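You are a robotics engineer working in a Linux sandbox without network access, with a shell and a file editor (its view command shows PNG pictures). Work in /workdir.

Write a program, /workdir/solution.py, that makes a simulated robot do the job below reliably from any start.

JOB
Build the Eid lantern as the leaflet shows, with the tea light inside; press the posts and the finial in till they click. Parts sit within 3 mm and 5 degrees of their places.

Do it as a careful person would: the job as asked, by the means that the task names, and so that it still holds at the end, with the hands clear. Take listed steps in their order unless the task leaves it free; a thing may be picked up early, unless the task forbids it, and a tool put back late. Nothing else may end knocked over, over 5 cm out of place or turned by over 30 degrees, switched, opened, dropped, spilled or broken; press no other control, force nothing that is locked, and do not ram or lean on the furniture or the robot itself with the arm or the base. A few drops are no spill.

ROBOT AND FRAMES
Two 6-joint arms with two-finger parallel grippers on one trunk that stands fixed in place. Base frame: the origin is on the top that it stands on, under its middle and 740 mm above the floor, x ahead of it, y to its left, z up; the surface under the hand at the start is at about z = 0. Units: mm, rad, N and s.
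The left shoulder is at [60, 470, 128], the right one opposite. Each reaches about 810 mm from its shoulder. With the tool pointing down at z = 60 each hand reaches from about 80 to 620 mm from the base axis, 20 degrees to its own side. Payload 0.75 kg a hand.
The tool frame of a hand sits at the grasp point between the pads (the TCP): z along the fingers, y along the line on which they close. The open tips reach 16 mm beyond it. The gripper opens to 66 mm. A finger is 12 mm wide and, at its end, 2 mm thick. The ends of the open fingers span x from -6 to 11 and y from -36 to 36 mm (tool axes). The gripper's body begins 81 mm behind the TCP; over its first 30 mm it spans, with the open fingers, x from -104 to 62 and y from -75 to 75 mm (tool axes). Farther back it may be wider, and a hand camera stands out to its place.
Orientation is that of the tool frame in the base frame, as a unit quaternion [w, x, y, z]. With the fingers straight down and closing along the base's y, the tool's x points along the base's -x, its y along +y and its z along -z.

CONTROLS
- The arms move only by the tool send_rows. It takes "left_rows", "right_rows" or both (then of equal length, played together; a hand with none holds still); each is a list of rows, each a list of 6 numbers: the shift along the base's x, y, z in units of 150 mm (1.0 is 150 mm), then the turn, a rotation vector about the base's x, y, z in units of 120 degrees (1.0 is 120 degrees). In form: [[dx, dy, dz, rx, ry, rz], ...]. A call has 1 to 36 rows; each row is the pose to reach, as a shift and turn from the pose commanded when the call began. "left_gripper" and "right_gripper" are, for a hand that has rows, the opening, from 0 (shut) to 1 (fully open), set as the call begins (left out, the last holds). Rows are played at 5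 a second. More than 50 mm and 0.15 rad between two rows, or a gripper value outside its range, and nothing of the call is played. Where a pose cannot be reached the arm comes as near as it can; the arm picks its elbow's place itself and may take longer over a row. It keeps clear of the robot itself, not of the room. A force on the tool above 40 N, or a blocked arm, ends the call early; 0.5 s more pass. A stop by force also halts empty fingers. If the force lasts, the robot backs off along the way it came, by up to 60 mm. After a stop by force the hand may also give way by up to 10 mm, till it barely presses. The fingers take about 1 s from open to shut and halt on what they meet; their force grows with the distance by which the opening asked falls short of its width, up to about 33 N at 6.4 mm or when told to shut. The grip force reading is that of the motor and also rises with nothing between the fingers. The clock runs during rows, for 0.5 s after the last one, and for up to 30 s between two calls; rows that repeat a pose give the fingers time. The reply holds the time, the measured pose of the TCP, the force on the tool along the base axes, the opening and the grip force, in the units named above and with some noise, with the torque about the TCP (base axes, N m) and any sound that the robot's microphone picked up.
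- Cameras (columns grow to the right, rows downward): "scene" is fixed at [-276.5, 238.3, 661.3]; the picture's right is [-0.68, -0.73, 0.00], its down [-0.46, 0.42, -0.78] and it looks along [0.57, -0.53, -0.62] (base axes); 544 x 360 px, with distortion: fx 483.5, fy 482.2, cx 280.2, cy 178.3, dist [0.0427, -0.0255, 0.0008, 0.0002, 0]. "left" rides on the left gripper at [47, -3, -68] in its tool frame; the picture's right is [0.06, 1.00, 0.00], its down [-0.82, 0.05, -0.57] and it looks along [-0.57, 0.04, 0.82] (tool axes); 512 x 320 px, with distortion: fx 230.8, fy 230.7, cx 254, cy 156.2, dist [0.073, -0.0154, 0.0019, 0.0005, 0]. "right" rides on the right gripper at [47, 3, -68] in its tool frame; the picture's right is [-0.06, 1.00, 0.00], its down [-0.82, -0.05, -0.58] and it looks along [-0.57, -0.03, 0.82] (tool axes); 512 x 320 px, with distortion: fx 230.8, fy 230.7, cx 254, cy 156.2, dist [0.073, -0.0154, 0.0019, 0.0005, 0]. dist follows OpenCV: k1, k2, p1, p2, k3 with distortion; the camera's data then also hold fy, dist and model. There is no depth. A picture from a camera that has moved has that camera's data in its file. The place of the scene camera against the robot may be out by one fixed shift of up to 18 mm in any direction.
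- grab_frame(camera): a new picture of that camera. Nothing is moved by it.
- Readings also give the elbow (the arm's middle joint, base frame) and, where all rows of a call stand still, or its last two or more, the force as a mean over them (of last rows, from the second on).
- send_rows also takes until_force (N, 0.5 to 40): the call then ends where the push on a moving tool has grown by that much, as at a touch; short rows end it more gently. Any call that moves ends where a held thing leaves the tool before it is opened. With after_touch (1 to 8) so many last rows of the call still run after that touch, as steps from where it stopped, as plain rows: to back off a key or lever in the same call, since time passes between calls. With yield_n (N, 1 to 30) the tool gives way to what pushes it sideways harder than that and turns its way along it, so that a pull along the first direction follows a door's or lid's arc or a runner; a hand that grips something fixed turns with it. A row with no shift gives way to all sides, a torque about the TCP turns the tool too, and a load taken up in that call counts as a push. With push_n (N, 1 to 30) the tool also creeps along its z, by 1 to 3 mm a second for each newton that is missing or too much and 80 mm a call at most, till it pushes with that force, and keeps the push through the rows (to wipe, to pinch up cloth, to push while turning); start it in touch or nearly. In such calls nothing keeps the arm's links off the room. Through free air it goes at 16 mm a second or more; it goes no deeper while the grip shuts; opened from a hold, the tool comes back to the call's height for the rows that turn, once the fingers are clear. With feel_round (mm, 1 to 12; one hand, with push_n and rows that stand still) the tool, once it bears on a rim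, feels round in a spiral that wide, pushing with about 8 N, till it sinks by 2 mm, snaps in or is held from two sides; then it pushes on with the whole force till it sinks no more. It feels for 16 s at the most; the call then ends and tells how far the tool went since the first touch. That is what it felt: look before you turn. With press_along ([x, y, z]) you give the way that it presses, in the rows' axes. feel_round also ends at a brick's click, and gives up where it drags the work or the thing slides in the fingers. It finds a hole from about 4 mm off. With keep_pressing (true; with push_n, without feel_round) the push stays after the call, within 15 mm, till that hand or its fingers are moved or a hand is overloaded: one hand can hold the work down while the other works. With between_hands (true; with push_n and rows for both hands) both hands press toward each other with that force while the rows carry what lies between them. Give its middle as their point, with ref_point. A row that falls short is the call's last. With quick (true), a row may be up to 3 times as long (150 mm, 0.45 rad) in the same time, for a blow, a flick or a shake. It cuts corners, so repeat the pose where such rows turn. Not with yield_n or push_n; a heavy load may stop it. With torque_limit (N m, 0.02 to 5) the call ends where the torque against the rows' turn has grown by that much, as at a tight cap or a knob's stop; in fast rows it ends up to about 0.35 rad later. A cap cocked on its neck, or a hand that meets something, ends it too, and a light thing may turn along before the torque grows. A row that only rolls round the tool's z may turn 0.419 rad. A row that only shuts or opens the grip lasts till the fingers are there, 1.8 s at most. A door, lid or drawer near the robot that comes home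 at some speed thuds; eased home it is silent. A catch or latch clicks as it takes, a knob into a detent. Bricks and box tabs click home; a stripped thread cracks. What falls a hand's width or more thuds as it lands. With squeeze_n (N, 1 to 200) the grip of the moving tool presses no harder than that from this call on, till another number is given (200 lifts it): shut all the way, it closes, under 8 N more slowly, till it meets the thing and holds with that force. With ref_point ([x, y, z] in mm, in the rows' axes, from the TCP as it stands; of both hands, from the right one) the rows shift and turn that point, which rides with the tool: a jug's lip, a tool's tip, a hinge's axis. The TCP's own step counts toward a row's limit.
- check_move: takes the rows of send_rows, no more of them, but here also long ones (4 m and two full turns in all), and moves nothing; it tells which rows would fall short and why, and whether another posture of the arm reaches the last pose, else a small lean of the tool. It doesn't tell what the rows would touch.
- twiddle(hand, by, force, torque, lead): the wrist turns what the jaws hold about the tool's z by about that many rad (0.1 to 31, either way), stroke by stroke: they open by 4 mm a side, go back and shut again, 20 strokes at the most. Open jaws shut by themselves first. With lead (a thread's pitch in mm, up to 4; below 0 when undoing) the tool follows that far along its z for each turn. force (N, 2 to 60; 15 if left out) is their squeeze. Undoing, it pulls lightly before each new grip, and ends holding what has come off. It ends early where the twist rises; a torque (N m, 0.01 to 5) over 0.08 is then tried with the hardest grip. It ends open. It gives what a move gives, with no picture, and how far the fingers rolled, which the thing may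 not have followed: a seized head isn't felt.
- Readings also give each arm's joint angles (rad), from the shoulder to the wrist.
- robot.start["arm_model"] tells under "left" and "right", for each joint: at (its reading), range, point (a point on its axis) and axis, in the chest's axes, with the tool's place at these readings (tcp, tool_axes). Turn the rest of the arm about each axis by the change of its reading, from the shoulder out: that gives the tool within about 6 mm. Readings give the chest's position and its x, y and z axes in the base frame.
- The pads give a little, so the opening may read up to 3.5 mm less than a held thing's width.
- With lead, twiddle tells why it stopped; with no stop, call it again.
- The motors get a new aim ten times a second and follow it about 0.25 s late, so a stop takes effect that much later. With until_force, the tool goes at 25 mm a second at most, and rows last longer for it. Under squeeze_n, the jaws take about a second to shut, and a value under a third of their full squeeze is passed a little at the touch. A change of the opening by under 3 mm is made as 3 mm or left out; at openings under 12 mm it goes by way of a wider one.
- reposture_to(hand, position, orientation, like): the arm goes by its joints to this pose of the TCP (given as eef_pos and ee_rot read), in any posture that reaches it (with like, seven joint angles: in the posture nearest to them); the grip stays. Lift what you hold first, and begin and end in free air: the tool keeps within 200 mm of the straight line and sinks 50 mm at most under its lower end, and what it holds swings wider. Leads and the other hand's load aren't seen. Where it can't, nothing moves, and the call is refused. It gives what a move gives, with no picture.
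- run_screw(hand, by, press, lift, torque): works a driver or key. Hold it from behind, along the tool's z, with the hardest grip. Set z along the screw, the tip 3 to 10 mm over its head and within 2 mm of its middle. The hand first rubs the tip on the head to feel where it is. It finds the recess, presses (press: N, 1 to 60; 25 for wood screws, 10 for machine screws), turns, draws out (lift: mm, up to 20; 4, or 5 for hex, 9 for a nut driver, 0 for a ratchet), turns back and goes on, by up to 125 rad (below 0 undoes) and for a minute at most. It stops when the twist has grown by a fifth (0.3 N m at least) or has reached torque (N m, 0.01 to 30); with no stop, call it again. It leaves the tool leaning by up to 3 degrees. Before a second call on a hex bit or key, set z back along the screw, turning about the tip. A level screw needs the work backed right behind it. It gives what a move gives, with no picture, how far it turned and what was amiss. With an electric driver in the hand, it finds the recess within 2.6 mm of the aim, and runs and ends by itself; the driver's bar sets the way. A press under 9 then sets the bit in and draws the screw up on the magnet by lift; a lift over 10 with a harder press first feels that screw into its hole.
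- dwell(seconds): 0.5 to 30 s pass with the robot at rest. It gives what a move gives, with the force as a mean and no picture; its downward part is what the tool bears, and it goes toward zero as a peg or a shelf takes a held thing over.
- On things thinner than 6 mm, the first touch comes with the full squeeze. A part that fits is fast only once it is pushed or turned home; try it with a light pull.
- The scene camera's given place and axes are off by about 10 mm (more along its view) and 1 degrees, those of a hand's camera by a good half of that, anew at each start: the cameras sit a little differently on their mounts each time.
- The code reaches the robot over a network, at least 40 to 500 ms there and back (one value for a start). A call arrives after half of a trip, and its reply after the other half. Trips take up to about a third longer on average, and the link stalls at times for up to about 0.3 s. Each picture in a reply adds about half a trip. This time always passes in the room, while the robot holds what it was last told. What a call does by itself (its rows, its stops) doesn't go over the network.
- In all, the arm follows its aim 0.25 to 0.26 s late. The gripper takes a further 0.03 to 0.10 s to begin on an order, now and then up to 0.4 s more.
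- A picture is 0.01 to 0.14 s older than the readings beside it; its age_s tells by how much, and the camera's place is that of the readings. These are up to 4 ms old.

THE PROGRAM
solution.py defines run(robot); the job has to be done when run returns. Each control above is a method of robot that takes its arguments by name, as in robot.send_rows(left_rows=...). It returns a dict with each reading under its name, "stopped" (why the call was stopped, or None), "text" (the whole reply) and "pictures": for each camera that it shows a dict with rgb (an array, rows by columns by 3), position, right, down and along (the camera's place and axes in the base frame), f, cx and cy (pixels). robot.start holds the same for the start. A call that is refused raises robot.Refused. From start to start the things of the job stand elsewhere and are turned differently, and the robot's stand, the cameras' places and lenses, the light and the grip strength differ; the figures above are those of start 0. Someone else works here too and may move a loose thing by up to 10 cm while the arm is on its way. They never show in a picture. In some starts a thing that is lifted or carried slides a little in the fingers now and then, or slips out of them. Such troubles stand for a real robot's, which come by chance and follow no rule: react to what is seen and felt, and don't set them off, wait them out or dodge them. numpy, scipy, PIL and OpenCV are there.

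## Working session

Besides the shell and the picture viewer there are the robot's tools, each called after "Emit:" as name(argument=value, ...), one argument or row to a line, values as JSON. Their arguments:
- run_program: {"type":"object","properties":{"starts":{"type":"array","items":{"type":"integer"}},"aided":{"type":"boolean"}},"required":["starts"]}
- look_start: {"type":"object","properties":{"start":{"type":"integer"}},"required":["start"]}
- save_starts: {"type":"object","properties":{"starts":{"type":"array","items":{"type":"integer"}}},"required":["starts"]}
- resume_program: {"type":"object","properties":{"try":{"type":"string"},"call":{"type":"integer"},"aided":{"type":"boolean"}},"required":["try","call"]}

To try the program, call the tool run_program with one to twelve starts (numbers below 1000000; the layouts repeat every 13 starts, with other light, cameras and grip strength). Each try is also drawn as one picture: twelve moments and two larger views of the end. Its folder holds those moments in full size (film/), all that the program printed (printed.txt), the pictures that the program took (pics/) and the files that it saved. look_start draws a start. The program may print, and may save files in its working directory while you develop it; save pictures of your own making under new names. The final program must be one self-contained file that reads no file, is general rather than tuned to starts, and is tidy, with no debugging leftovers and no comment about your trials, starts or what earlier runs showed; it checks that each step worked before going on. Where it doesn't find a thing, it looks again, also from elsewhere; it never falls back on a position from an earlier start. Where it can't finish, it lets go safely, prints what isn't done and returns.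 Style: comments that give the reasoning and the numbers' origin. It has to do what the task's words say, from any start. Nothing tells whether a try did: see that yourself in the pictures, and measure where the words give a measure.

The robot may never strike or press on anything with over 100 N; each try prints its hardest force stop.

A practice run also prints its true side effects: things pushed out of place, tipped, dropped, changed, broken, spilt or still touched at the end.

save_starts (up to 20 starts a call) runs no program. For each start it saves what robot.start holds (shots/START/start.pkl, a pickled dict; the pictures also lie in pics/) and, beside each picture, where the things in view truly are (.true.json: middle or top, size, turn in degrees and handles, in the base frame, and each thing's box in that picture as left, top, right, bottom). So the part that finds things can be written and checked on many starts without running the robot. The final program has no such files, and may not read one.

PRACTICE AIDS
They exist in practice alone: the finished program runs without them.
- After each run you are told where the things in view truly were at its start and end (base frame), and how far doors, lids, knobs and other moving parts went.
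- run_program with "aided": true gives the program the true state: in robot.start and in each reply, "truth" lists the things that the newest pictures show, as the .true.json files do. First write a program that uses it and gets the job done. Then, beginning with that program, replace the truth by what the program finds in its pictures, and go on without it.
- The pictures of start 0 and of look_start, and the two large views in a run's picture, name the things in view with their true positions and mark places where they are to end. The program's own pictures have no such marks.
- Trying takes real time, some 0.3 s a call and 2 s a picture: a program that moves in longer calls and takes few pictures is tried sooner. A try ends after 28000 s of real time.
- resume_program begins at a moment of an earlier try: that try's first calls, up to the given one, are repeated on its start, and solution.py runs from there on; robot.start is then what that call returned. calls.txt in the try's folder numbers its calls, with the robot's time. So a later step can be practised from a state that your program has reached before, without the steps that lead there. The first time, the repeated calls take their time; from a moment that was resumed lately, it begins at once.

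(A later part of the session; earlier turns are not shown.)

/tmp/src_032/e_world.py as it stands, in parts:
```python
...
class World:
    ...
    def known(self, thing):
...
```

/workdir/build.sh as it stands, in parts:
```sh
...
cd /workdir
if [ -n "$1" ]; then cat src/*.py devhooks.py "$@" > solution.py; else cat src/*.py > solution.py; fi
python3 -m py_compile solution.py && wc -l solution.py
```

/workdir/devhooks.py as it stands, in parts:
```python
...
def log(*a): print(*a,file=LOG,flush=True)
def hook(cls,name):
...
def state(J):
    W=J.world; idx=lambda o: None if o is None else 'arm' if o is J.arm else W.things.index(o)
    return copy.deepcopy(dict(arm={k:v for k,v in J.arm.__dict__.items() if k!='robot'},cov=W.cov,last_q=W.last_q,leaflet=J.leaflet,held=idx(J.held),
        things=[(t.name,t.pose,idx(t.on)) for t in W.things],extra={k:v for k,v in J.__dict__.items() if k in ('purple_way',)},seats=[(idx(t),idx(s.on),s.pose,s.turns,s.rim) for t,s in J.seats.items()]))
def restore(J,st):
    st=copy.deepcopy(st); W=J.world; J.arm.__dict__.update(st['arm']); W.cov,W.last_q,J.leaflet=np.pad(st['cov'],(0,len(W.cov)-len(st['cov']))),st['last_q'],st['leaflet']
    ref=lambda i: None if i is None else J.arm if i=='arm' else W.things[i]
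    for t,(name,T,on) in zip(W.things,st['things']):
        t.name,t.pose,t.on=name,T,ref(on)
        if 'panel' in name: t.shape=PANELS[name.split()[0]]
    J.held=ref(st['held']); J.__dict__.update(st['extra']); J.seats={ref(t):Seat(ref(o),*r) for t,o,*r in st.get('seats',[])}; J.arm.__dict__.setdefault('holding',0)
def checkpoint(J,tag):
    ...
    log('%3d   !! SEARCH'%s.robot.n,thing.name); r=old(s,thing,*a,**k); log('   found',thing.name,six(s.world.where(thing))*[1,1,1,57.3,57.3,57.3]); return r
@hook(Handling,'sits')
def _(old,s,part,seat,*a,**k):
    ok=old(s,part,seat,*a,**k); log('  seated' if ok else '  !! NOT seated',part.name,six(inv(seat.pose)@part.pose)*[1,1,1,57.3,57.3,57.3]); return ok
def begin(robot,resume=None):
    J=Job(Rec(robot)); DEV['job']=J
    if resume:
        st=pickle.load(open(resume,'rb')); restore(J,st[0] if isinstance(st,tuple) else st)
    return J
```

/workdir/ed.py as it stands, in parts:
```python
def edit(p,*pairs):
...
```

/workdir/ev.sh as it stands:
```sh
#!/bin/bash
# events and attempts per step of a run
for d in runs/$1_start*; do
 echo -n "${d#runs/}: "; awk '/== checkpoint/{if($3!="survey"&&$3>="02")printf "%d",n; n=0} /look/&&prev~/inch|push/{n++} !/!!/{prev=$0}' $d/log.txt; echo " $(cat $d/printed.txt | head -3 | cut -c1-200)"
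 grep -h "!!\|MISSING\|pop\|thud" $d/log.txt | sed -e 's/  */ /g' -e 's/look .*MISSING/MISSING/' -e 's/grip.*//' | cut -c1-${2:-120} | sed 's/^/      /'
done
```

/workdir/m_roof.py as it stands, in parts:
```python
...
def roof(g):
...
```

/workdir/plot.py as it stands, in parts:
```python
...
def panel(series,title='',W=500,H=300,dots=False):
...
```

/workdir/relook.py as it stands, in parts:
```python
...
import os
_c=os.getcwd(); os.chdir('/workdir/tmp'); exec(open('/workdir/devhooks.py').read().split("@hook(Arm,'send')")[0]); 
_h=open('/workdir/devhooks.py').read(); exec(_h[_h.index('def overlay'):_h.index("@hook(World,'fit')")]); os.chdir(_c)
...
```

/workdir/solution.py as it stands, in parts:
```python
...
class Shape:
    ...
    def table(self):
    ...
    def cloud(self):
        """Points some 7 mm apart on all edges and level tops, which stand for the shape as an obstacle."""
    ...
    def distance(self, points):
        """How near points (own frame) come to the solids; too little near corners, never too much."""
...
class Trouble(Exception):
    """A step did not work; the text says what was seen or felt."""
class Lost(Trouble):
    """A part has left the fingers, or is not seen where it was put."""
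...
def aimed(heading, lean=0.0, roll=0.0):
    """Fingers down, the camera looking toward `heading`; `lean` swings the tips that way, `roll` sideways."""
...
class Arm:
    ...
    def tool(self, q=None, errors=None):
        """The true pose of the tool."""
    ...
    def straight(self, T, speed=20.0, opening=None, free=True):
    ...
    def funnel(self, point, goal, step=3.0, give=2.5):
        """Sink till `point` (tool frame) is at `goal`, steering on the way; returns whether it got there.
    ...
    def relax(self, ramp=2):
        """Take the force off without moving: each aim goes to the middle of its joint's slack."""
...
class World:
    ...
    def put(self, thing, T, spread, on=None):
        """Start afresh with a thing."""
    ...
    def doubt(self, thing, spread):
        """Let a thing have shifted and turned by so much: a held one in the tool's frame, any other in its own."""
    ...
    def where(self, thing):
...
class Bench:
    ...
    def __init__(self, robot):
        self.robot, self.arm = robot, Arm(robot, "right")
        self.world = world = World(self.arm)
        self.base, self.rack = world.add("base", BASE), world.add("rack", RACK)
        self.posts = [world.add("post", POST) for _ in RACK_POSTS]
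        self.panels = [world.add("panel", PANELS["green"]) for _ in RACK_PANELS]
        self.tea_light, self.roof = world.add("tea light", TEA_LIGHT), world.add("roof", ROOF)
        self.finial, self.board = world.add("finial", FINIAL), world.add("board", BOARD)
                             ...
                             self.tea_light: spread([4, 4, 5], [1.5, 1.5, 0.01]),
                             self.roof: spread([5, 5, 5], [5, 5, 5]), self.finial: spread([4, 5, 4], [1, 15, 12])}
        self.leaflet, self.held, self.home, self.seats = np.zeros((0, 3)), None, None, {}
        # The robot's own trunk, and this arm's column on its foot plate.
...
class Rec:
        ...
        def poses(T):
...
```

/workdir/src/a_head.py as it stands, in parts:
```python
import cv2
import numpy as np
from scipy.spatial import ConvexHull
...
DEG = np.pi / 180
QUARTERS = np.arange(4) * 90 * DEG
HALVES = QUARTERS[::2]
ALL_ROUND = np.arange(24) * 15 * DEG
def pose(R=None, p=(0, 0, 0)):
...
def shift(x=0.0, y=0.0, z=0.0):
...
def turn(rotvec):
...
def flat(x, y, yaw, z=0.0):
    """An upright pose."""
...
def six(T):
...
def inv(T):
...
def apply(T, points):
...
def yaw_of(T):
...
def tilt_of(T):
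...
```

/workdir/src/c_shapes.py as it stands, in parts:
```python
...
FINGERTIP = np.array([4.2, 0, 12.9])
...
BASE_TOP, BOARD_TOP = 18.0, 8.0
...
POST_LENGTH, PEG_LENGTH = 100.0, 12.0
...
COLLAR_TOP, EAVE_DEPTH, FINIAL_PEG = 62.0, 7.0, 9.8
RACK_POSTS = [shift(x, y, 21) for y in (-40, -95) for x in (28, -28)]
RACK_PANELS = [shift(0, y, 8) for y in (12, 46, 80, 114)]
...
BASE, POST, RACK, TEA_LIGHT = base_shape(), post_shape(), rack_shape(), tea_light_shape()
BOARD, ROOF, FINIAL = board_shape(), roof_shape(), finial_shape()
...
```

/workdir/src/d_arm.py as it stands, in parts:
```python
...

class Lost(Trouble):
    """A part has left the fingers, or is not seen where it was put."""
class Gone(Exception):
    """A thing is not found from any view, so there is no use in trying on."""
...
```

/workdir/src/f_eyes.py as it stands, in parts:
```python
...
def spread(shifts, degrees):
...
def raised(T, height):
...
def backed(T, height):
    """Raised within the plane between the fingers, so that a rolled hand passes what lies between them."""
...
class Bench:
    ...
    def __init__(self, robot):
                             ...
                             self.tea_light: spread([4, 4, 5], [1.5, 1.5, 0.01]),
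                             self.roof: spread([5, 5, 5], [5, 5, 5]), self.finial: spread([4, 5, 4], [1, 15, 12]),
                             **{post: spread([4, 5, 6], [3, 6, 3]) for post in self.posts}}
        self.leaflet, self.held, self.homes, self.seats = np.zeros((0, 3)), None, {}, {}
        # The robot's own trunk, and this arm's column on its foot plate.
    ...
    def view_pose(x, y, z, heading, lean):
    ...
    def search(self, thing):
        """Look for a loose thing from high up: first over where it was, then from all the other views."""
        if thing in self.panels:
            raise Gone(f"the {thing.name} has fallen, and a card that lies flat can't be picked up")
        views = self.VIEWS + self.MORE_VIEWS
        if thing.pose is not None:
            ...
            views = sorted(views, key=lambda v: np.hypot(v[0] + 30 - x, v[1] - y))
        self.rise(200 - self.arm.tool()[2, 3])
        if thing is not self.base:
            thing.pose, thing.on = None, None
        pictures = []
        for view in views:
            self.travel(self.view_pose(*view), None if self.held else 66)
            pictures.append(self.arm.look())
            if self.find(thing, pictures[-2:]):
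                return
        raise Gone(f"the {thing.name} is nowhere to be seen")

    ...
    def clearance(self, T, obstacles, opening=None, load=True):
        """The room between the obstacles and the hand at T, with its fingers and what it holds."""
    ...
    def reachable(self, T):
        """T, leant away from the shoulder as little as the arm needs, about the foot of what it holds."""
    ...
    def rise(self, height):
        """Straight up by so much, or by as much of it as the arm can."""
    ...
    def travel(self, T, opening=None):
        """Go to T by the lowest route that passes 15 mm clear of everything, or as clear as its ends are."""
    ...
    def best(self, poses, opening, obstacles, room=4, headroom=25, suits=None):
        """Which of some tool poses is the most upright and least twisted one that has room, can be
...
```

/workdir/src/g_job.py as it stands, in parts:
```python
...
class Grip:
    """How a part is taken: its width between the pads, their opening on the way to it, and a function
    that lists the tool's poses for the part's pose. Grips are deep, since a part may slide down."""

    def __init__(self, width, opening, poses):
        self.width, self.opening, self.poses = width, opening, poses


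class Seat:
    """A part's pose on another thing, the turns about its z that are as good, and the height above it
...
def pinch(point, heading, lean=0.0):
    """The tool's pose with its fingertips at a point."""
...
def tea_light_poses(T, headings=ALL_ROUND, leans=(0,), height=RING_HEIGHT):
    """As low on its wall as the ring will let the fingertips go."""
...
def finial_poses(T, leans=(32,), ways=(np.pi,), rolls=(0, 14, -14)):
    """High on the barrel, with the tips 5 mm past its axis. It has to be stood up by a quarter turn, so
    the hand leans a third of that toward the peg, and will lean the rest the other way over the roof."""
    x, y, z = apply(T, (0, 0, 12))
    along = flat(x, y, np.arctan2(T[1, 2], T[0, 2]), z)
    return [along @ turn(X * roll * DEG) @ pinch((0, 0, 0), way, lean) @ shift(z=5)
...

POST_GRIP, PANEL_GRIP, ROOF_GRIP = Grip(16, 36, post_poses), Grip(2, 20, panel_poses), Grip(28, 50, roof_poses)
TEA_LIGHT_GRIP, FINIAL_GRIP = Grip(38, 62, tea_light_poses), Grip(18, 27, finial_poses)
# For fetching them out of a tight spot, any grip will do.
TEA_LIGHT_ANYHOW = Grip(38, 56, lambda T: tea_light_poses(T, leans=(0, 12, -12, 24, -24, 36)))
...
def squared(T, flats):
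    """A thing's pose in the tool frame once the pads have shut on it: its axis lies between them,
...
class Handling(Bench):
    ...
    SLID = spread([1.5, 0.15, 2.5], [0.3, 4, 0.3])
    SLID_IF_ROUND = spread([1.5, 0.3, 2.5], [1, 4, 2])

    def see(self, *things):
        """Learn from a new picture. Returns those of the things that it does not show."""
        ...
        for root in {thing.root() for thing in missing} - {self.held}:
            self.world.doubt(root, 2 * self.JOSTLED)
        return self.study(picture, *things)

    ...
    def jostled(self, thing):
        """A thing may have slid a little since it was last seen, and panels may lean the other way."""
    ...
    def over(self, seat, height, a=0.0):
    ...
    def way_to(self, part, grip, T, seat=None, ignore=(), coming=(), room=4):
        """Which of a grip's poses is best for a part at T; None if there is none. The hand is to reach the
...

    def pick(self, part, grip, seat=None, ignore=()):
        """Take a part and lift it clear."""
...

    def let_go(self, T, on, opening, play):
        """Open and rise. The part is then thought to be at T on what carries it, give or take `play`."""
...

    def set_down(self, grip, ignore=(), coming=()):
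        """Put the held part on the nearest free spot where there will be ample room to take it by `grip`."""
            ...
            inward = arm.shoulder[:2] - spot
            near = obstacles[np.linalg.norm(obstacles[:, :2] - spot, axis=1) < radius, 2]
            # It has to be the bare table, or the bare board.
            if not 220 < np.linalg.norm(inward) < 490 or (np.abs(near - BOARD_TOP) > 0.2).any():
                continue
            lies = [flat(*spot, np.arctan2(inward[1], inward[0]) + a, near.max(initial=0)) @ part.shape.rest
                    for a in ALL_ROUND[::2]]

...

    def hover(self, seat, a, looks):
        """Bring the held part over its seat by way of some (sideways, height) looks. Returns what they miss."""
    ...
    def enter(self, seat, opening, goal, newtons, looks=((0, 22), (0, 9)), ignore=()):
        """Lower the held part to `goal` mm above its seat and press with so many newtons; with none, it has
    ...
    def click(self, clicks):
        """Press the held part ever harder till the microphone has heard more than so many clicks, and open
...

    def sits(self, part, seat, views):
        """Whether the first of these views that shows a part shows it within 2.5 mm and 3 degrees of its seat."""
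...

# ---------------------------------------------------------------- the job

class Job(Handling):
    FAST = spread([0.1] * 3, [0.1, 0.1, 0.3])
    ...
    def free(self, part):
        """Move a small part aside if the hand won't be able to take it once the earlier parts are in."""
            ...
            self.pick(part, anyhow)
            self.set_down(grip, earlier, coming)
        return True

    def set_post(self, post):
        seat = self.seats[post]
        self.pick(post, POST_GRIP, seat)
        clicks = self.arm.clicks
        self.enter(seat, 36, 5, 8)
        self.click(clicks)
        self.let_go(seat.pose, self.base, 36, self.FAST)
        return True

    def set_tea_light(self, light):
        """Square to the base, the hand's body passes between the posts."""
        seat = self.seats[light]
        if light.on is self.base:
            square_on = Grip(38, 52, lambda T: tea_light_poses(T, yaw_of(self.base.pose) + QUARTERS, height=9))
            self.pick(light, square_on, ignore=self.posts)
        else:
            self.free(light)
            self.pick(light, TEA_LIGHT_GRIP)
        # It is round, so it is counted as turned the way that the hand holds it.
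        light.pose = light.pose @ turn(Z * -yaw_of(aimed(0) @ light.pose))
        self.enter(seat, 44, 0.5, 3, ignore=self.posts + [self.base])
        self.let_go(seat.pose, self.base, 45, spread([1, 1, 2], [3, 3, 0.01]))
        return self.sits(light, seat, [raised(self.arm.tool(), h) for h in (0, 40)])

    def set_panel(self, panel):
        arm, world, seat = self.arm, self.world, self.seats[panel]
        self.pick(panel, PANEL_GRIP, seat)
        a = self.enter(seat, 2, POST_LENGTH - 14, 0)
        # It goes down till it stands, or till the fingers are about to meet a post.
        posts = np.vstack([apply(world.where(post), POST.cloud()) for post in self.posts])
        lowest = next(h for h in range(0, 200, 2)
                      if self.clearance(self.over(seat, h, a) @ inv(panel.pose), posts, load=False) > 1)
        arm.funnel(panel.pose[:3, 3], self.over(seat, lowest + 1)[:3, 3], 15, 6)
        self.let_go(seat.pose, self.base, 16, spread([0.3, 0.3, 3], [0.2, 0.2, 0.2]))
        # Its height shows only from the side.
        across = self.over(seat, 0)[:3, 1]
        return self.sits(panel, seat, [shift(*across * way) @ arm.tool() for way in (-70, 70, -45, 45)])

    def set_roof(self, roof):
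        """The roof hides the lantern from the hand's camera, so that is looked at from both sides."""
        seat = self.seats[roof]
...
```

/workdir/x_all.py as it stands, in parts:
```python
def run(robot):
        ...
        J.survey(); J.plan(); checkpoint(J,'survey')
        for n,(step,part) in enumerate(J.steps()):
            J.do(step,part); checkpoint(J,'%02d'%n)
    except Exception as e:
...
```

```bash
cd /workdir && cp /tmp/src_032/c_shapes.py src/c_shapes.py && cat > /tmp/e3.py <<'EOF'
from ed import edit
edit('src/f_eyes.py',
('''self.finial: spread([4, 5, 4], [1, 15, 12]),
                             **{post: spread([4, 5, 6], [3, 6, 3]) for post in self.posts}}
''','''self.finial: spread([4, 5, 4], [1, 15, 12])}
'''),
('''        if thing in self.panels:
            raise Gone(f"the {thing.name} has fallen, and a card that lies flat can't be picked up")
''','''        if thing not in self.sweep_spread:
            raise Gone(f"the {thing.name} has fallen, and the hand can take it only standing")
'''),
('''        self.rise(200 - self.arm.tool()[2, 3])
        if thing is not self.base:
            thing.pose, thing.on = None, None
''','''        self.rise(240 - self.arm.tool()[2, 3])
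        thing.pose, thing.on = None, None
'''))
s=open('/workdir/src/g_job.py').read()
def between(a,b): 
    i=s.index(a); return s[i:s.index(b,i)]
edit('src/g_job.py',
('''    """How a part is taken: its width between the pads, their opening on the way to it, and a function
    that lists the tool's poses for the part's pose. Grips are deep, since a part may slide down."""

    def __init__(self, width, opening, poses):
        self.width, self.opening, self.poses = width, opening, poses
''','''    """How a part is taken: its width between the pads, their opening on the way to it, and a function
    that lists the tool's poses for the part's pose. Grips are deep, since a part may slide down.
    `views` says how far aside of those poses, and how far above, the camera sees best how the part sits."""

    def __init__(self, width, opening, poses, views=((0, 45), (0, 85))):
        self.width, self.opening, self.poses, self.views = width, opening, poses, views
'''),
('''    x, y, z = apply(T, (0, 0, 12))
    along =''','''    if tilt_of(T) < 45 * DEG:
        return [T @ pinch((0, 0, 5), heading, lean) for heading in HALVES for lean in range(0, 50, 8)]
    x, y, z = apply(T, (0, 0, 12))
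    along ='''),
('''    the hand leans a third of that toward the peg, and will lean the rest the other way over the roof."""''',
'''    the hand leans a third of that toward the peg, and will lean the rest the other way over the roof.
    Where it stands already, it is taken from above."""'''),
('''POST_GRIP, PANEL_GRIP, ROOF_GRIP = Grip(16, 36, post_poses), Grip(2, 20, panel_poses), Grip(28, 50, roof_poses)
TEA_LIGHT_GRIP, FINIAL_GRIP = Grip(38, 62, tea_light_poses), Grip(18, 27, finial_poses)
''','''POST_GRIP = Grip(16, 36, post_poses)
TEA_LIGHT_GRIP = Grip(38, 62, tea_light_poses)
# A panel's height shows only from the side, and so do the posts under the roof.
PANEL_GRIP = Grip(2, 20, panel_poses, [(aside, 45) for aside in (-70, 70, -45, 45)])
ROOF_GRIP = Grip(28, 50, roof_poses, [(aside, 45) for aside in (125, -125, 90, -90)])
FINIAL_GRIP = Grip(18, 27, finial_poses)
'''),
('''    SLID_IF_ROUND = spread([1.5, 0.3, 2.5], [1, 4, 2])
''','''    SLID_IF_ROUND = spread([1.5, 0.3, 2.5], [1, 4, 2])
    DROPPED = spread([1.5, 1.5, 3], [3, 3, 3])
'''),
('''            self.world.doubt(root, 2 * self.JOSTLED)
''','''            self.world.doubt(root, self.sweep_spread.get(root, self.DROPPED) * 0.6)
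'''),
(between('    def pick(','    def let_go('),'''    def take(self, part, grip, seat=None, ignore=()):
        """Shut the fingers on a part, with a look from 60 and from 20 mm above."""
        arm, world, root = self.arm, self.world, part.root()
        for _ in range(4):
            # Where room is scarce, less will do; last of all a fingertip may graze an edge.
            ways = (self.way_to(part, grip, world.where(part), seat, ignore, room=room) for room in (4, 1.5, -1))
            k = next((k for k in ways if k is not None), None)
            if k is None:
                raise Trouble(f"the hand finds no way to take the {part.name}")

            def above(height):
                return self.reachable(backed(grip.poses(world.where(part))[k], height))
            self.travel(above(60), grip.opening)
            self.jostled(root)
            for height in (20, 7):
                missing, idle = self.see(root, part), arm.force[2]
                if missing or not arm.straight(above(height)):
                    break
            if root in missing:
                self.search(root)
                continue
            if missing:
                raise Lost(f"the {part.name} is not where it was")
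            if arm.force[2] > idle + 7 or not arm.funnel(FINGERTIP, apply(above(0), FINGERTIP), 3.5):
                arm.relax()
            arm.grip(0)
            # The pads give, so the opening reads up to 3.5 mm short; on nothing they read 0.
            if max(grip.width - 4.5, 0.4) < arm.opening < grip.width + 2:
                if root is not self.base:
                    self.homes[part] = Seat(part.on, part.pose, HALVES, 13)
                T = squared(inv(arm.tool()) @ world.where(part), part in self.posts + self.panels)
                world.put(part, T, self.IN_GRIP, arm)
                self.held = part
                return
            arm.grip(grip.opening)
        raise Trouble(f"the {part.name} could not be gripped")

    def pick(self, part, grip, seat=None, ignore=()):
        """Take a part and lift it till it is clear of everything."""
        self.take(part, grip, seat, ignore)
        T = self.world.where(part)
        around = apply(inv(T), self.obstacles())
        lift = next(h for h in range(22, 400, 10) if part.shape.distance(around - h * T[2, :3]) > 6)
        self.arm.straight(self.reachable(raised(self.arm.tool(), lift)), 10, free=False)

'''),
(between('    def set_down(','    def hover('),'''    def lay(self, T):
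        """Lower the held part onto the table or the board, at T, and let go."""
        arm, part = self.arm, self.held
        self.travel(raised(T @ inv(part.pose), 25))
        self.see(part)
        arm.straight(raised(T @ inv(part.pose), 8), 10)
        arm.funnel(part.pose[:3, 3], T[:3, 3] - 3 * Z)
        self.let_go(T, None, arm.opening + 11, self.sweep_spread[part] * (1, 1, 0.1, 1, 1, 1))

    def put_back(self):
        """Return the held part to where it was taken from."""
        part, home = self.held, self.homes[self.held]
        if home.on is None:
            self.lay(home.pose)
        else:
            self.enter(home, 20, 2, 3)
            self.let_go(home.pose, home.on, self.arm.opening + 15, self.DROPPED / 2)

    def free_spot(self, grip, ignore, coming):
        """The nearest pose in which to lay the held part so that there will be ample room to take it by `grip`."""
        arm, part, obstacles = self.arm, self.held, self.obstacles()
        here, radius = self.world.where(part)[:2, 3], np.abs(part.shape.corners).max() + 15
        standing = obstacles[obstacles[:, 2] > BOARD_TOP + 1]
        # If it sits rolled in the fingers, it is laid down a little rolled, to keep the hand off the table.
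        rests = [part.shape.rest @ turn(Z * roll * DEG) for roll in (0, 10, -10, 20, -20, 30, -30)]
        rest = next((T for T in rests if self.clearance(T @ inv(part.pose), obstacles[:0]) > 0), rests[0])
        spots = [np.array([x, y]) for x in range(130, 520, 25) for y in range(-600, -80, 25)]
        spots = [spot for spot in spots if 220 < np.linalg.norm(arm.shoulder[:2] - spot) < 490]
        for room, spot in itertools.product((12, 5), sorted(spots, key=lambda p: np.linalg.norm(p - here))):
            # It has to be the bare table, or the bare board well within its edges.
            near = obstacles[np.linalg.norm(obstacles[:, :2] - spot, axis=1) < radius]
            if len(near) and (np.ptp(near, axis=0) < (2 * radius - 15, 2 * radius - 15, 0)).any() or \\
                    (np.abs(near[:, 2] - BOARD_TOP) > 0.2).any():
                continue
            inward = np.arctan2(*(arm.shoulder[:2] - spot)[::-1])
            lies = [flat(*spot, inward + a, near[:, 2].max(initial=0)) @ rest for a in ALL_ROUND[::2]]

            def suits(k):
                return self.way_to(part, grip, lies[k], None, ignore, coming, room) is not None
            # A round part suits in all its turns or in none.
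            if part.shape.repeats or suits(0):
                k = self.best([T @ inv(part.pose) for T in lies], grip.opening, standing, suits=suits)
                if k is not None:
                    return lies[k]
        raise Trouble(f"there is no free spot for the {part.name}")

'''),
(between('    def sits(','\n\n# ---------------------------------------------------------------- the job'),'''    def visit(self, part, grip):
        """Whether one of a grip's views shows a part. If they miss what it stands on, too, that is sought first."""
        missing = []
        for _ in range(2):
            if part.root() in missing:
                self.search(part.root())
            for aside, height in grip.views:
                views = [self.reachable(raised(T, height) @ shift(y=aside)) for T in grip.poses(self.world.where(part))]
                k = self.best(views, self.arm.opening, self.obstacles(), headroom=0)
                if k is not None:
                    self.travel(views[k])
                    missing = self.see(part.root(), part)
                    if not missing:
                        return True
        return False

    def seated(self, part):
        """Whether a part was last seen within 2.5 mm and 3 degrees of its seat."""
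        off = inv(self.seats[part].pose) @ part.pose
        return part.on is self.seats[part].on and np.linalg.norm(off[:3, 3]) < 2.5 and tilt_of(off) < 3 * DEG

    def sits(self, part, grip):
        if not self.visit(part, grip):
            raise Lost(f"the {part.name} is not seen in its place")
        return self.seated(part)

    def recover(self, part, grip):
        """Find a lost part. Near its slot in the rack or near its seat, it may have dropped into that."""
        last, self.held = self.world.where(part)[:2, 3], None
        self.world.put(part, self.world.where(part), self.DROPPED)
        self.rise(45)
        for seat in (self.homes.get(part), self.seats[part]):
            if seat and seat.on and np.linalg.norm(self.over(seat, 0)[:2, 3] - last) < 40:
                self.world.put(part, seat.pose, self.DROPPED, seat.on)
                if self.visit(part, grip):
                    return
        self.search(part)
'''),
('''            self.set_down(grip, earlier, coming)
''','''            self.lay(self.free_spot(grip, earlier, coming))
'''),
(s[s.index('    def set_post('):],'''    def set_post(self, post):
        seat, clicks = self.seats[post], self.arm.clicks
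        if self.seated(post):
            self.take(post, POST_GRIP)
        else:
            self.pick(post, POST_GRIP, seat)
            self.enter(seat, 36, 5, 8)
        self.click(clicks)
        self.let_go(seat.pose, self.base, 36, self.FAST)
        return True

    def set_tea_light(self, light):
        """Square to the base, the hand's body passes between the posts."""
        seat = self.seats[light]
        square_on = Grip(38, 52, lambda T: tea_light_poses(T, yaw_of(self.base.pose) + QUARTERS, height=9))
        if not self.seated(light):
            if light.on is self.base:
                self.pick(light, square_on, ignore=self.posts)
            else:
                self.free(light)
                self.pick(light, TEA_LIGHT_GRIP)
            # It is round, so it is counted as turned the way that the hand holds it.
            light.pose = light.pose @ turn(Z * -yaw_of(aimed(0) @ light.pose))
            self.enter(seat, 44, 0.5, 3, ignore=self.posts + [self.base])
            self.let_go(seat.pose, self.base, 45, spread([1, 1, 2], [3, 3, 0.01]))
        return self.sits(light, square_on)

    def set_panel(self, panel):
        arm, world, seat = self.arm, self.world, self.seats[panel]
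        if not self.seated(panel):
            self.pick(panel, PANEL_GRIP, seat)
            a = self.enter(seat, 2, POST_LENGTH - 14, 0)
            # It goes down till it stands, or till the fingers are about to meet a post.
            posts = np.vstack([apply(world.where(post), POST.cloud()) for post in self.posts])
            lowest = next(h for h in range(0, 200, 2)
                          if self.clearance(self.over(seat, h, a) @ inv(panel.pose), posts, load=False) > 1)
            arm.funnel(panel.pose[:3, 3], self.over(seat, lowest + 1)[:3, 3], 15, 6)
            self.let_go(seat.pose, self.base, 16, spread([0.3, 0.3, 3], [0.2, 0.2, 0.2]))
        return self.sits(panel, PANEL_GRIP)

    def set_roof(self, roof):
        """The roof hides the lantern from the hand's camera, so that is looked at from both sides."""
        seat = self.seats[roof]
        if not self.seated(roof):
            self.pick(roof, ROOF_GRIP, seat)
            self.enter(seat, 50, 0, 4, ((110, 35), (-110, 35)))
            self.let_go(seat.pose, self.base, 44, spread([1.5, 1.5, 2.5], [2, 2, 1.5]))
        return self.sits(roof, ROOF_GRIP)

    def set_finial(self, finial):
        seat, clicks = self.seats[finial], self.arm.clicks
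        if finial.on is None:
            self.free(finial)
        self.pick(finial, FINIAL_GRIP, seat)
        self.world.doubt(finial, spread([0, 0, 0], [4, 1, 2]))
        self.enter(seat, 20, 3, 5)
        self.click(clicks)
        self.let_go(seat.pose, self.roof, 36, spread([0.3, 0.3, 0.5], [0.5, 0.5, 3]))
        self.visit(finial, FINIAL_GRIP)
        return True

    def steps(self):
        """What is to be done, as (step, part, the part's usual grip)."""
        kinds = {POST: (self.set_post, POST_GRIP), TEA_LIGHT: (self.set_tea_light, TEA_LIGHT_GRIP),
                 ROOF: (self.set_roof, ROOF_GRIP), FINIAL: (self.set_finial, FINIAL_GRIP)}
        steps = [(self.free, self.tea_light, TEA_LIGHT_GRIP), (self.free, self.finial, FINIAL_GRIP)]
        for part in self.seats:
            step, grip = kinds.get(part.shape, (self.set_panel, PANEL_GRIP))
            steps.append((step, part, grip))
        return steps

    def do(self, step, part, grip):
        """Repeat a step till it works. A part that is lost on the way is found again; after any other
        trouble it is put back, to be taken afresh."""
        troubles, lost = [], False
        for _ in range(10):
            try:
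                if lost:
                    self.recover(part, grip)
                    lost = False
                if self.held:
                    self.put_back()
                if step(part):
                    return
            except Lost:
                lost = True
            except Trouble as trouble:
                troubles.append(trouble)
                if len(troubles) == 3:
                    raise troubles[0]
        raise Trouble(f"the {part.name} does not stay in its place")
'''))
edit('src/a_head.py',('import cv2\n','import itertools\n\nimport cv2\n'))
edit('x_all.py',('for n,(step,part) in','for n,(step,part,grip) in'),('J.do(step,part)','J.do(step,part,grip)'))
edit('devhooks.py',
(open('/workdir/devhooks.py').read().split("@hook(Handling,'sits')")[1].split('def begin')[0],'''
def _(old,s,part,*a,**k):
    ok=old(s,part,*a,**k); log('  seated' if ok else '  !! NOT seated',part.name,six(inv(s.seats[part].pose)@part.pose)*[1,1,1,57.3,57.3,57.3]); return ok
@hook(Trouble,'__init__')
def _(old,s,*a):
    old(s,*a); log('   !! %s'%type(s).__name__,*a)
@hook(Job,'set_finial')
def _(old,s,F):
    ok=old(s,F); v=six(inv(s.seats[F].pose)@F.pose)*[1,1,1,57.3,57.3,57.3]; log('  finial seen',v); print('finial seen yaw %.1f'%v[5]); return ok
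'''),
("seats=[(idx(t),idx(s.on),s.pose,s.turns,s.rim) for t,s in J.seats.items()]","seats=[(idx(t),idx(s.on),s.pose,s.turns,s.rim) for t,s in J.seats.items()],homes=[(idx(t),idx(s.on),s.pose,s.turns,s.rim) for t,s in J.homes.items()]"),
("J.arm.__dict__.setdefault('holding',0)","J.homes={ref(t):Seat(ref(o),*r) for t,o,*r in st.get('homes',[])}"))
EOF
python3 /tmp/e3.py && ./build.sh x_all.py && python3 -c "
import re;s=open('/workdir/solution.py').read();exec(compile(s.replace(\"open('log.txt','w')\",\"open('/tmp/log.txt','w')\"),'s','exec'));print('ok')"
```

```text
1918 solution.py
ok
```

```bash
cd /workdir && cat > /tmp/e4.py <<'EOF'
from ed import edit
edit('src/d_arm.py',('class Lost(Trouble):','class Lost(Exception):'))
edit('src/f_eyes.py',
('''            self.travel(self.view_pose(*view), None if self.held else 66)
            pictures.append''','''            try:
                self.travel(self.view_pose(*view), None if self.held else 66)
            except Trouble:
                continue
            pictures.append'''))
s=open('/workdir/src/g_job.py').read()
def between(a,b): 
    i=s.index(a); return s[i:s.index(b,i)]
edit('src/g_job.py',
(between('            near = obstacles[np.linalg.norm(obstacles[:, :2] - spot','\n            def suits(k):\n                return self.way_to(part, grip, lies'),
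'''            near = obstacles[np.linalg.norm(obstacles[:, :2] - spot, axis=1) < radius, 2]
            if len(near) and not (near.max() < BOARD_TOP + 1 and self.on_board(spot, radius - 10)):
                continue
            inward = np.arctan2(*(arm.shoulder[:2] - spot)[::-1])
            lies = [flat(*spot, inward + a, near.max(initial=0)) @ rest for a in ALL_ROUND[::2]]
'''),
('''    def free_spot(''','''    def on_board(self, spot, margin):
        if not self.world.known(self.board):
            return False
        return (np.abs(apply(inv(self.board.pose), (*spot, 0))[:2]) < BOARD.corners[:, :2].max(0) - margin).all()

    def free_spot('''),
('''                if root is not self.base:
                    self.homes[part] = Seat(part.on, part.pose, HALVES, 13)
                T = squared''','''                T = squared'''),
('''            if root in missing:
                self.search(root)
                continue
''','''            if root in missing:
                self.search(root)
                continue
            if root is not self.base:
                self.homes[part] = Seat(part.on, part.pose, HALVES, RACK_DEPTH)
'''))
edit('src/c_shapes.py',('''RACK_POSTS = [''','''RACK_DEPTH = 13.0
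RACK_POSTS = ['''))
edit('devhooks.py',('''@hook(Job,'set_finial')''','''@hook(Lost,'__init__')
def _(old,s,*a):
    old(s,*a)
    if 'fingers' not in a[0]: log('   !! Lost',*a)
@hook(Job,'set_finial')'''))
EOF
python3 /tmp/e4.py && ./build.sh x_all.py
```

```text
1930 solution.py
```

Emit:
run_program(
  starts=[21,22,23,24,25,30],
  aided=true,
)

```text
start 21: the program ran to its end; ended at 690 s after 409 calls; force stops 0; side effects: none; picture: runs/033_start21/film.png
truly, at the start (base frame, mm): lantern base middle [281.0, -224.0, 11.0], turned -102.0 degrees; green lantern panel middle [381.0, -54.0, 57.0], turned -106.0 degrees; purple lantern panel middle [348.0, -45.0, 57.0], turned -106.0 degrees; purple lantern panel middle [283.0, -26.0, 57.0], turned -106.0 degrees; green lantern panel middle [316.0, -35.0, 57.0], turned -106.0 degrees; battery tea light middle [397.0, -202.0, 18.0], turned -54.0 degrees; lantern roof middle [386.0, -456.0, 37.0], turned 0.0 degrees; lantern post middle [190.0, 31.0, 65.0], turned -106.0 degrees; lantern post middle [174.0, -23.0, 65.0], turned -106.0 degrees; lantern post middle [242.0, 16.0, 65.0], turned -106.0 degrees; lantern post middle [226.0, -38.0, 65.0], turned -106.0 degrees; crescent finial middle [459.0, -275.0, 9.0], turned 101.0 degrees; lantern parts board middle [295.0, -395.0, 10.0], turned -96.0 degrees; green t-shirt middle [304.0, 208.0, 23.0], its own corners (two of the hem, then the upper outer ends) [[215.0, 188.0, 2.0], [285.0, 129.0, 15.0], [359.0, 120.0, 11.0], [269.0, 309.0, 1.0]], the middle of its top edge [411.0, 175.0, 14.0], 24% lying open; lantern leaflet middle [605.0, -221.0, 133.0], turned -90.0 degrees
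truly, at the end (base frame, mm): lantern base middle [271.0, -232.0, 11.0], turned -100.0 degrees; green lantern panel middle [230.0, -224.0, 67.0], turned -100.0 degrees; purple lantern panel middle [279.0, -190.0, 67.0], turned 170.0 degrees; purple lantern panel middle [265.0, -273.0, 67.0], turned 170.0 degrees; lantern roof middle [272.0, -232.0, 142.0], turned 81.0 degrees; lantern post middle [306.0, -280.0, 62.0], turned -100.0 degrees; lantern post middle [223.0, -266.0, 62.0], turned -100.0 degrees; lantern post middle [320.0, -197.0, 62.0], turned -100.0 degrees; lantern post middle [237.0, -183.0, 62.0], turned -100.0 degrees; crescent finial middle [272.0, -232.0, 186.0], turned 78.0 degrees; lantern parts board middle [295.0, -395.0, 10.0], turned -96.0 degrees; green t-shirt middle [304.0, 208.0, 23.0], its own corners (two of the hem, then the upper outer ends) [[215.0, 188.0, 2.0], [285.0, 129.0, 15.0], [359.0, 120.0, 11.0], [269.0, 309.0, 1.0]], the middle of its top edge [411.0, 175.0, 14.0], 24% lying open
FAILED Gone('the base is nowhere to be seen')

start 22: the program ran to its end; ended at 535 s after 338 calls; force stops 0; side effects: none; picture: runs/033_start22/film.png
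truly, at the start (base frame, mm): lantern base middle [367.0, -228.0, 11.0], turned 6.0 degrees; green lantern panel middle [350.0, -14.0, 57.0], turned -79.0 degrees; purple lantern panel middle [317.0, -20.0, 57.0], turned -79.0 degrees; purple lantern panel middle [250.0, -34.0, 57.0], turned -79.0 degrees; green lantern panel middle [283.0, -27.0, 57.0], turned -79.0 degrees; battery tea light middle [239.0, -374.0, 26.0], turned 86.0 degrees; lantern roof middle [387.0, -434.0, 39.0], turned 162.0 degrees; lantern post middle [141.0, -27.0, 65.0], turned -79.0 degrees; lantern post middle [152.0, -82.0, 65.0], turned -79.0 degrees; lantern post middle [195.0, -16.0, 65.0], turned -79.0 degrees; lantern post middle [206.0, -71.0, 65.0], turned -79.0 degrees; crescent finial middle [270.0, -523.0, 9.0], turned 141.0 degrees; lantern parts board middle [280.0, -409.0, 10.0], turned -90.0 degrees; green t-shirt middle [304.0, 208.0, 23.0], its own corners (two of the hem, then the upper outer ends) [[215.0, 188.0, 2.0], [285.0, 129.0, 15.0], [359.0, 120.0, 11.0], [269.0, 309.0, 1.0]], the middle of its top edge [411.0, 175.0, 14.0], 24% lying open; lantern leaflet middle [619.0, -220.0, 133.0], turned -90.0 degrees
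truly, at the end (base frame, mm): lantern base middle [366.0, -229.0, 11.0], turned 2.0 degrees; green lantern panel middle [364.0, -187.0, 67.0], turned -178.0 degrees; purple lantern panel middle [324.0, -231.0, 67.0], turned -87.0 degrees; lantern roof middle [365.0, -228.0, 142.0], turned -177.0 degrees; lantern post middle [326.0, -272.0, 62.0], turned -178.0 degrees; lantern post middle [322.0, -188.0, 62.0], turned -178.0 degrees; lantern post middle [406.0, -185.0, 62.0], turned -177.0 degrees; crescent finial middle [313.0, -320.0, 9.0], turned 92.0 degrees; lantern parts board middle [280.0, -409.0, 10.0], turned -90.0 degrees; green t-shirt middle [304.0, 208.0, 23.0], its own corners (two of the hem, then the upper outer ends) [[215.0, 188.0, 2.0], [285.0, 129.0, 15.0], [359.0, 120.0, 11.0], [269.0, 309.0, 1.0]], the middle of its top edge [411.0, 175.0, 14.0], 24% lying open; lantern leaflet middle [619.0, -220.0, 133.0], turned -90.0 degrees; lantern parts rack middle [240.0, -36.0, 11.0], turned -79.0 degrees
FAILED Trouble('the hand finds no way to take the finial')

start 23: the program ran to its end; ended at 612 s after 386 calls; force stops 0; side effects: none; picture: runs/033_start23/film.png
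truly, at the start (base frame, mm): lantern base middle [386.0, -207.0, 11.0], turned 75.0 degrees; green lantern panel middle [336.0, 7.0, 57.0], turned -86.0 degrees; purple lantern panel middle [302.0, 5.0, 57.0], turned -86.0 degrees; purple lantern panel middle [234.0, -1.0, 57.0], turned -86.0 degrees; green lantern panel middle [268.0, 2.0, 57.0], turned -86.0 degrees; battery tea light middle [245.0, -347.0, 26.0], turned -134.0 degrees; lantern roof middle [190.0, -162.0, 31.0], turned 107.0 degrees; lantern post middle [126.0, 19.0, 65.0], turned -86.0 degrees; lantern post middle [131.0, -37.0, 65.0], turned -86.0 degrees; lantern post middle [181.0, 23.0, 65.0], turned -86.0 degrees; lantern post middle [186.0, -33.0, 65.0], turned -86.0 degrees; crescent finial middle [424.0, -365.0, 9.0], turned -32.0 degrees; lantern parts rack middle [223.0, -2.0, 11.0], turned -86.0 degrees; lantern parts board middle [285.0, -377.0, 10.0], turned -88.0 degrees; green t-shirt middle [254.0, 258.0, 23.0], its own corners (two of the hem, then the upper outer ends) [[165.0, 238.0, 2.0], [235.0, 179.0, 15.0], [309.0, 170.0, 11.0], [219.0, 359.0, 1.0]], the middle of its top edge [361.0, 225.0, 14.0], 24% lying open; lantern leaflet middle [571.0, -110.0, 133.0], turned -90.0 degrees
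truly, at the end (base frame, mm): lantern base middle [378.0, -211.0, 11.0], turned 75.0 degrees; green lantern panel middle [337.0, -200.0, 67.0], turned -104.0 degrees; purple lantern panel middle [389.0, -171.0, 67.0], turned 165.0 degrees; green lantern panel middle [418.0, -222.0, 67.0], turned -105.0 degrees; lantern roof middle [377.0, -210.0, 142.0], turned 75.0 degrees; lantern post middle [326.0, -241.0, 62.0], turned -105.0 degrees; lantern post middle [429.0, -182.0, 62.0], turned -105.0 degrees; lantern post middle [348.0, -160.0, 62.0], turned -105.0 degrees; crescent finial middle [377.0, -210.0, 186.0], turned 74.0 degrees; lantern leaflet middle [571.0, -110.0, 133.0], turned -90.0 degrees; green t-shirt middle [254.0, 258.0, 23.0], its own corners (two of the hem, then the upper outer ends) [[165.0, 238.0, 2.0], [235.0, 179.0, 15.0], [309.0, 170.0, 11.0], [219.0, 359.0, 1.0]], the middle of its top edge [361.0, 225.0, 14.0], 24% lying open; lantern parts board middle [285.0, -377.0, 10.0], turned -88.0 degrees; lantern parts rack middle [223.0, -3.0, 11.0], turned -85.0 degrees
finial seen yaw -2.0

start 24: the program ran to its end; ended at 714 s after 436 calls; force stops 0; side effects: none; picture: runs/033_start24/film.png
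truly, at the start (base frame, mm): lantern base middle [402.0, -250.0, 11.0], turned -7.0 degrees; green lantern panel middle [416.0, -57.0, 57.0], turned -91.0 degrees; purple lantern panel middle [382.0, -57.0, 57.0], turned -91.0 degrees; purple lantern panel middle [314.0, -56.0, 57.0], turned -91.0 degrees; green lantern panel middle [348.0, -56.0, 57.0], turned -91.0 degrees; battery tea light middle [409.0, -365.0, 26.0], turned -110.0 degrees; lantern roof middle [167.0, -213.0, 31.0], turned -14.0 degrees; lantern post middle [208.0, -27.0, 65.0], turned -91.0 degrees; lantern post middle [208.0, -83.0, 65.0], turned -91.0 degrees; lantern post middle [263.0, -27.0, 65.0], turned -91.0 degrees; lantern post middle [263.0, -83.0, 65.0], turned -91.0 degrees; crescent finial middle [373.0, -458.0, 17.0], turned 154.0 degrees; lantern parts rack middle [303.0, -56.0, 11.0], turned -91.0 degrees; green t-shirt middle [304.0, 208.0, 23.0], its own corners (two of the hem, then the upper outer ends) [[215.0, 188.0, 2.0], [285.0, 129.0, 15.0], [359.0, 120.0, 11.0], [269.0, 309.0, 1.0]], the middle of its top edge [411.0, 175.0, 14.0], 24% lying open; lantern parts board middle [308.0, -423.0, 10.0], turned -94.0 degrees; lantern leaflet middle [604.0, -239.0, 133.0], turned -90.0 degrees
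truly, at the end (base frame, mm): lantern base middle [397.0, -255.0, 11.0], turned -7.0 degrees; green lantern panel middle [402.0, -214.0, 67.0], turned 173.0 degrees; purple lantern panel middle [438.0, -260.0, 67.0], turned -97.0 degrees; purple lantern panel middle [355.0, -250.0, 67.0], turned -98.0 degrees; green lantern panel middle [391.0, -296.0, 67.0], turned 173.0 degrees; lantern roof middle [396.0, -255.0, 142.0], turned -98.0 degrees; lantern post middle [349.0, -291.0, 62.0], turned 172.0 degrees; lantern post middle [444.0, -219.0, 62.0], turned 172.0 degrees; lantern post middle [360.0, -208.0, 62.0], turned -98.0 degrees; crescent finial middle [397.0, -255.0, 186.0], turned 170.0 degrees; lantern parts board middle [309.0, -423.0, 10.0], turned -94.0 degrees; green t-shirt middle [304.0, 208.0, 23.0], its own corners (two of the hem, then the upper outer ends) [[215.0, 188.0, 2.0], [285.0, 129.0, 15.0], [359.0, 120.0, 11.0], [269.0, 309.0, 1.0]], the middle of its top edge [411.0, 175.0, 14.0], 24% lying open
FAILED Gone('the base is nowhere to be seen')

start 25: the program ran to its end; ended at 599 s after 423 calls; force stops 0; side effects: none; picture: runs/033_start25/film.png
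truly, at the start (base frame, mm): lantern base middle [285.0, -191.0, 11.0], turned 174.0 degrees; green lantern panel middle [417.0, -26.0, 57.0], turned -101.0 degrees; purple lantern panel middle [384.0, -19.0, 57.0], turned -101.0 degrees; purple lantern panel middle [317.0, -6.0, 57.0], turned -101.0 degrees; green lantern panel middle [350.0, -12.0, 57.0], turned -101.0 degrees; battery tea light middle [93.0, -231.0, 18.0], turned -60.0 degrees; lantern roof middle [327.0, -416.0, 39.0], turned -116.0 degrees; lantern post middle [219.0, 42.0, 65.0], turned -101.0 degrees; lantern post middle [208.0, -13.0, 65.0], turned -101.0 degrees; lantern post middle [273.0, 32.0, 65.0], turned -101.0 degrees; lantern post middle [262.0, -23.0, 65.0], turned -101.0 degrees; crescent finial middle [392.0, -230.0, 9.0], turned 143.0 degrees; lantern parts rack middle [306.0, -4.0, 11.0], turned -101.0 degrees; lantern parts board middle [311.0, -390.0, 10.0], turned -88.0 degrees; green t-shirt middle [254.0, 258.0, 23.0], its own corners (two of the hem, then the upper outer ends) [[165.0, 238.0, 2.0], [235.0, 179.0, 15.0], [309.0, 170.0, 11.0], [219.0, 359.0, 1.0]], the middle of its top edge [361.0, 225.0, 14.0], 24% lying open; lantern leaflet middle [569.0, -170.0, 133.0], turned -90.0 degrees
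truly, at the end (base frame, mm): lantern base middle [282.0, -197.0, 11.0], turned 178.0 degrees; green lantern panel middle [240.0, -195.0, 67.0], turned -91.0 degrees; purple lantern panel middle [283.0, -155.0, 67.0], turned 178.0 degrees; purple lantern panel middle [281.0, -238.0, 67.0], turned 179.0 degrees; green lantern panel middle [324.0, -197.0, 67.0], turned -91.0 degrees; lantern roof middle [282.0, -196.0, 142.0], turned -2.0 degrees; lantern post middle [323.0, -240.0, 62.0], turned -92.0 degrees; lantern post middle [239.0, -238.0, 62.0], turned -93.0 degrees; lantern post middle [326.0, -156.0, 62.0], turned -91.0 degrees; lantern post middle [242.0, -154.0, 62.0], turned -93.0 degrees; crescent finial middle [282.0, -195.0, 187.0], turned -100.0 degrees; lantern leaflet middle [583.0, -170.0, 133.0], turned -88.0 degrees; lantern parts rack middle [308.0, -3.0, 11.0], turned -101.0 degrees; lantern parts board middle [311.0, -390.0, 10.0], turned -88.0 degrees; green t-shirt middle [254.0, 258.0, 23.0], its own corners (two of the hem, then the upper outer ends) [[165.0, 238.0, 2.0], [235.0, 179.0, 15.0], [309.0, 170.0, 11.0], [219.0, 359.0, 1.0]], the middle of its top edge [361.0, 225.0, 14.0], 24% lying open
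FAILED Trouble('the finial does not click')

start 30: the program ran to its end; ended at 725 s after 428 calls; force stops 0; side effects: none; picture: runs/033_start30/film.png
truly, at the start (base frame, mm): lantern base middle [281.0, -191.0, 11.0], turned 177.0 degrees; green lantern panel middle [462.0, -46.0, 57.0], turned -96.0 degrees; purple lantern panel middle [428.0, -43.0, 57.0], turned -96.0 degrees; purple lantern panel middle [360.0, -36.0, 57.0], turned -96.0 degrees; green lantern panel middle [394.0, -40.0, 57.0], turned -96.0 degrees; battery tea light middle [349.0, -537.0, 18.0], turned -109.0 degrees; lantern roof middle [376.0, -325.0, 39.0], turned -88.0 degrees; lantern post middle [258.0, 2.0, 65.0], turned -96.0 degrees; lantern post middle [252.0, -54.0, 65.0], turned -96.0 degrees; lantern post middle [312.0, -4.0, 65.0], turned -96.0 degrees; lantern post middle [307.0, -59.0, 65.0], turned -96.0 degrees; crescent finial middle [203.0, -482.0, 9.0], turned 40.0 degrees; lantern parts rack middle [349.0, -35.0, 11.0], turned -96.0 degrees; green t-shirt middle [304.0, 208.0, 23.0], its own corners (two of the hem, then the upper outer ends) [[215.0, 188.0, 2.0], [285.0, 129.0, 15.0], [359.0, 120.0, 11.0], [269.0, 309.0, 1.0]], the middle of its top edge [411.0, 175.0, 14.0], 24% lying open; lantern parts board middle [325.0, -405.0, 10.0], turned -90.0 degrees; lantern leaflet middle [612.0, -211.0, 133.0], turned -92.0 degrees
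truly, at the end (base frame, mm): lantern base middle [284.0, -198.0, 11.0], turned -179.0 degrees; green lantern panel middle [241.0, -199.0, 67.0], turned -89.0 degrees; purple lantern panel middle [284.0, -157.0, 67.0], turned -179.0 degrees; purple lantern panel middle [285.0, -241.0, 67.0], turned -179.0 degrees; green lantern panel middle [325.0, -197.0, 67.0], turned -89.0 degrees; lantern roof middle [285.0, -198.0, 142.0], turned -89.0 degrees; lantern post middle [326.0, -240.0, 62.0], turned -177.0 degrees; lantern post middle [242.0, -241.0, 62.0], turned -89.0 degrees; lantern post middle [325.0, -156.0, 62.0], turned -89.0 degrees; lantern post middle [241.0, -157.0, 62.0], turned -90.0 degrees; crescent finial middle [285.0, -197.0, 186.0], turned -93.0 degrees; lantern parts rack middle [347.0, -38.0, 11.0], turned -95.0 degrees; green t-shirt middle [304.0, 208.0, 23.0], its own corners (two of the hem, then the upper outer ends) [[215.0, 188.0, 2.0], [285.0, 129.0, 15.0], [359.0, 120.0, 11.0], [269.0, 309.0, 1.0]], the middle of its top edge [411.0, 175.0, 14.0], 24% lying open; lantern parts board middle [325.0, -405.0, 10.0], turned -90.0 degrees; lantern leaflet middle [612.0, -211.0, 133.0], turned -92.0 degrees
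finial seen yaw -3.4
```

```bash
cd /workdir && ./ev.sh 033 130
```

```text
033_start21: 1111111111 FAILED Gone('the base is nowhere to be seen')
       45 !! SLIDE finial [-0.07 0.13 -0.71 1.04 2.72 -1.37]
      387 MISSING ['base'] -> tool [ 276. -228.4 236.7]
      387 MISSING ['base'] -> tool [ 276. -228.3 236.8]
      389 MISSING ['base'] -> tool [ 276.1 -229.6 277. ]
      389 MISSING ['base'] -> tool [ 276.1 -229.6 277. ]
      389 !! SEARCH base
       log('%3d !! SEARCH'%s.robot.n,thing.name); r=old(s,thing,*a,**k); log(' found',thing.name,six(s.world.where(thing))*[1,1,1,57.3,5
033_start22: 1111111111 FAILED Trouble('the hand finds no way to take the finial')
      162 !! SLIDE purple panel [ 2.31 0.52 1.37 -0.41 1.48 0.22]
      335 531.0 !! LOST finial held [-35.05 -63.07 214.93] [21.46 -8.82 1.21] o0.0 stopped in row 24 (right hand): the held thing left t
      336 !! SEARCH finial
       !! Trouble the hand finds no way to take the finial
       !! Trouble the hand finds no way to take the finial
       !! Trouble the hand finds no way to take the finial
033_start23: 11111111111 finial seen yaw -2.0
      138 !! SLIDE tea light [-0.11 -0.04 -0.04 -0.28 -2.55 0.23]
      364 MISSING ['base'] -> tool [ 376.9 -207.7 235.7]
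      364 MISSING ['base'] -> tool [ 376.8 -207.7 235.7]
      366 MISSING ['base', 'finial'] -> tool [ 377.1 -207.4 273.9]
      366 MISSING ['base'] -> tool [ 377.1 -207.4 274. ]
      366 !! SEARCH base
      384 MISSING ['base', 'finial'] -> tool [ 371.4 -214.6 235.5]
      384 MISSING ['base', 'finial'] -> tool [ 371.4 -214.6 235.5]
      386 MISSING ['base', 'finial'] -> tool [ 377.9 -213.9 276.9]
      386 MISSING ['base', 'finial'] -> tool [ 377.9 -213.9 276.9]
033_start24: 1111111111 FAILED Gone('the base is nowhere to be seen')
      173 !! SLIDE tea light [-0.36 0. 0.31 -0.15 -3.62 0.02]
      414 MISSING ['base', 'finial'] -> tool [ 394.7 -254.1 236.9]
      414 MISSING ['base', 'finial'] -> tool [ 394.7 -254.1 236.9]
      416 MISSING ['base'] -> tool [ 394.3 -253.4 277.2]
      416 MISSING ['base'] -> tool [ 394.3 -253.4 277.3]
      416 !! SEARCH base
       log('%3d !! SEARCH'%s.robot.n,thing.name); r=old(s,thing,*a,**k); log(' found',thing.name,six(s.world.where(thing))*[1,1,1,57.3,5
033_start25: 1112111111 FAILED Trouble('the finial does not click')
       23 50.6 !! LOST finial held [ 7.29 109.39 35.56] [ 86.88 -35.61 -34.2 ] o0.0 stopped in row 17 (right hand): the held thing left 
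       24 !! SEARCH finial
      380 !! SLIDE finial [-1.08 0.04 1.32 0.74 -0.04 -2.8 ]
       !! Trouble the finial does not click
       !! Trouble the hand finds no way to take the finial
       !! Trouble the hand finds no way to take the finial
033_start30: 11111111211 finial seen yaw -3.4
       22 !! SLIDE finial [ 2.1 -0.85 -1.4 1.25 5.3 -1.35]
       27 55.0 !! LOST finial held [-382.48 -0.19 7.2 ] [ 89.2 -19.81 -19.24] o0.0 stopped in row 2 (right hand): the held thing left th
       28 !! SEARCH finial
       95 !! SLIDE post [-0.56 -0.1 2.54 0.13 -0.88 -0.04]
      161 !! SLIDE tea light [-2.18 -0.15 2.22 0.13 -0.34 0.12]
      393 590.2 relax held [ 2.91 -4.65 170.56] [10.51 -5.91 -2.15] F [-2.4 -0.8 2.4] o16.4 heard: pop
      402 MISSING ['base'] -> tool [ 280.8 -200.4 235.6]
      402 MISSING ['base'] -> tool [ 280.8 -200.4 235.6]
      404 MISSING ['base'] -> tool [ 283.9 -197. 275.5]
      404 MISSING ['base', 'finial'] -> tool [ 283.9 -197. 275.5]
      404 !! SEARCH base
      426 MISSING ['base'] -> tool [ 284.1 -191.5 237.5]
      426 MISSING ['base'] -> tool [ 284. -191.5 237.6]
      428 MISSING ['base'] -> tool [ 285. -197.8 279.1]
      428 MISSING ['base'] -> tool [ 285. -197.8 279.1]
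```

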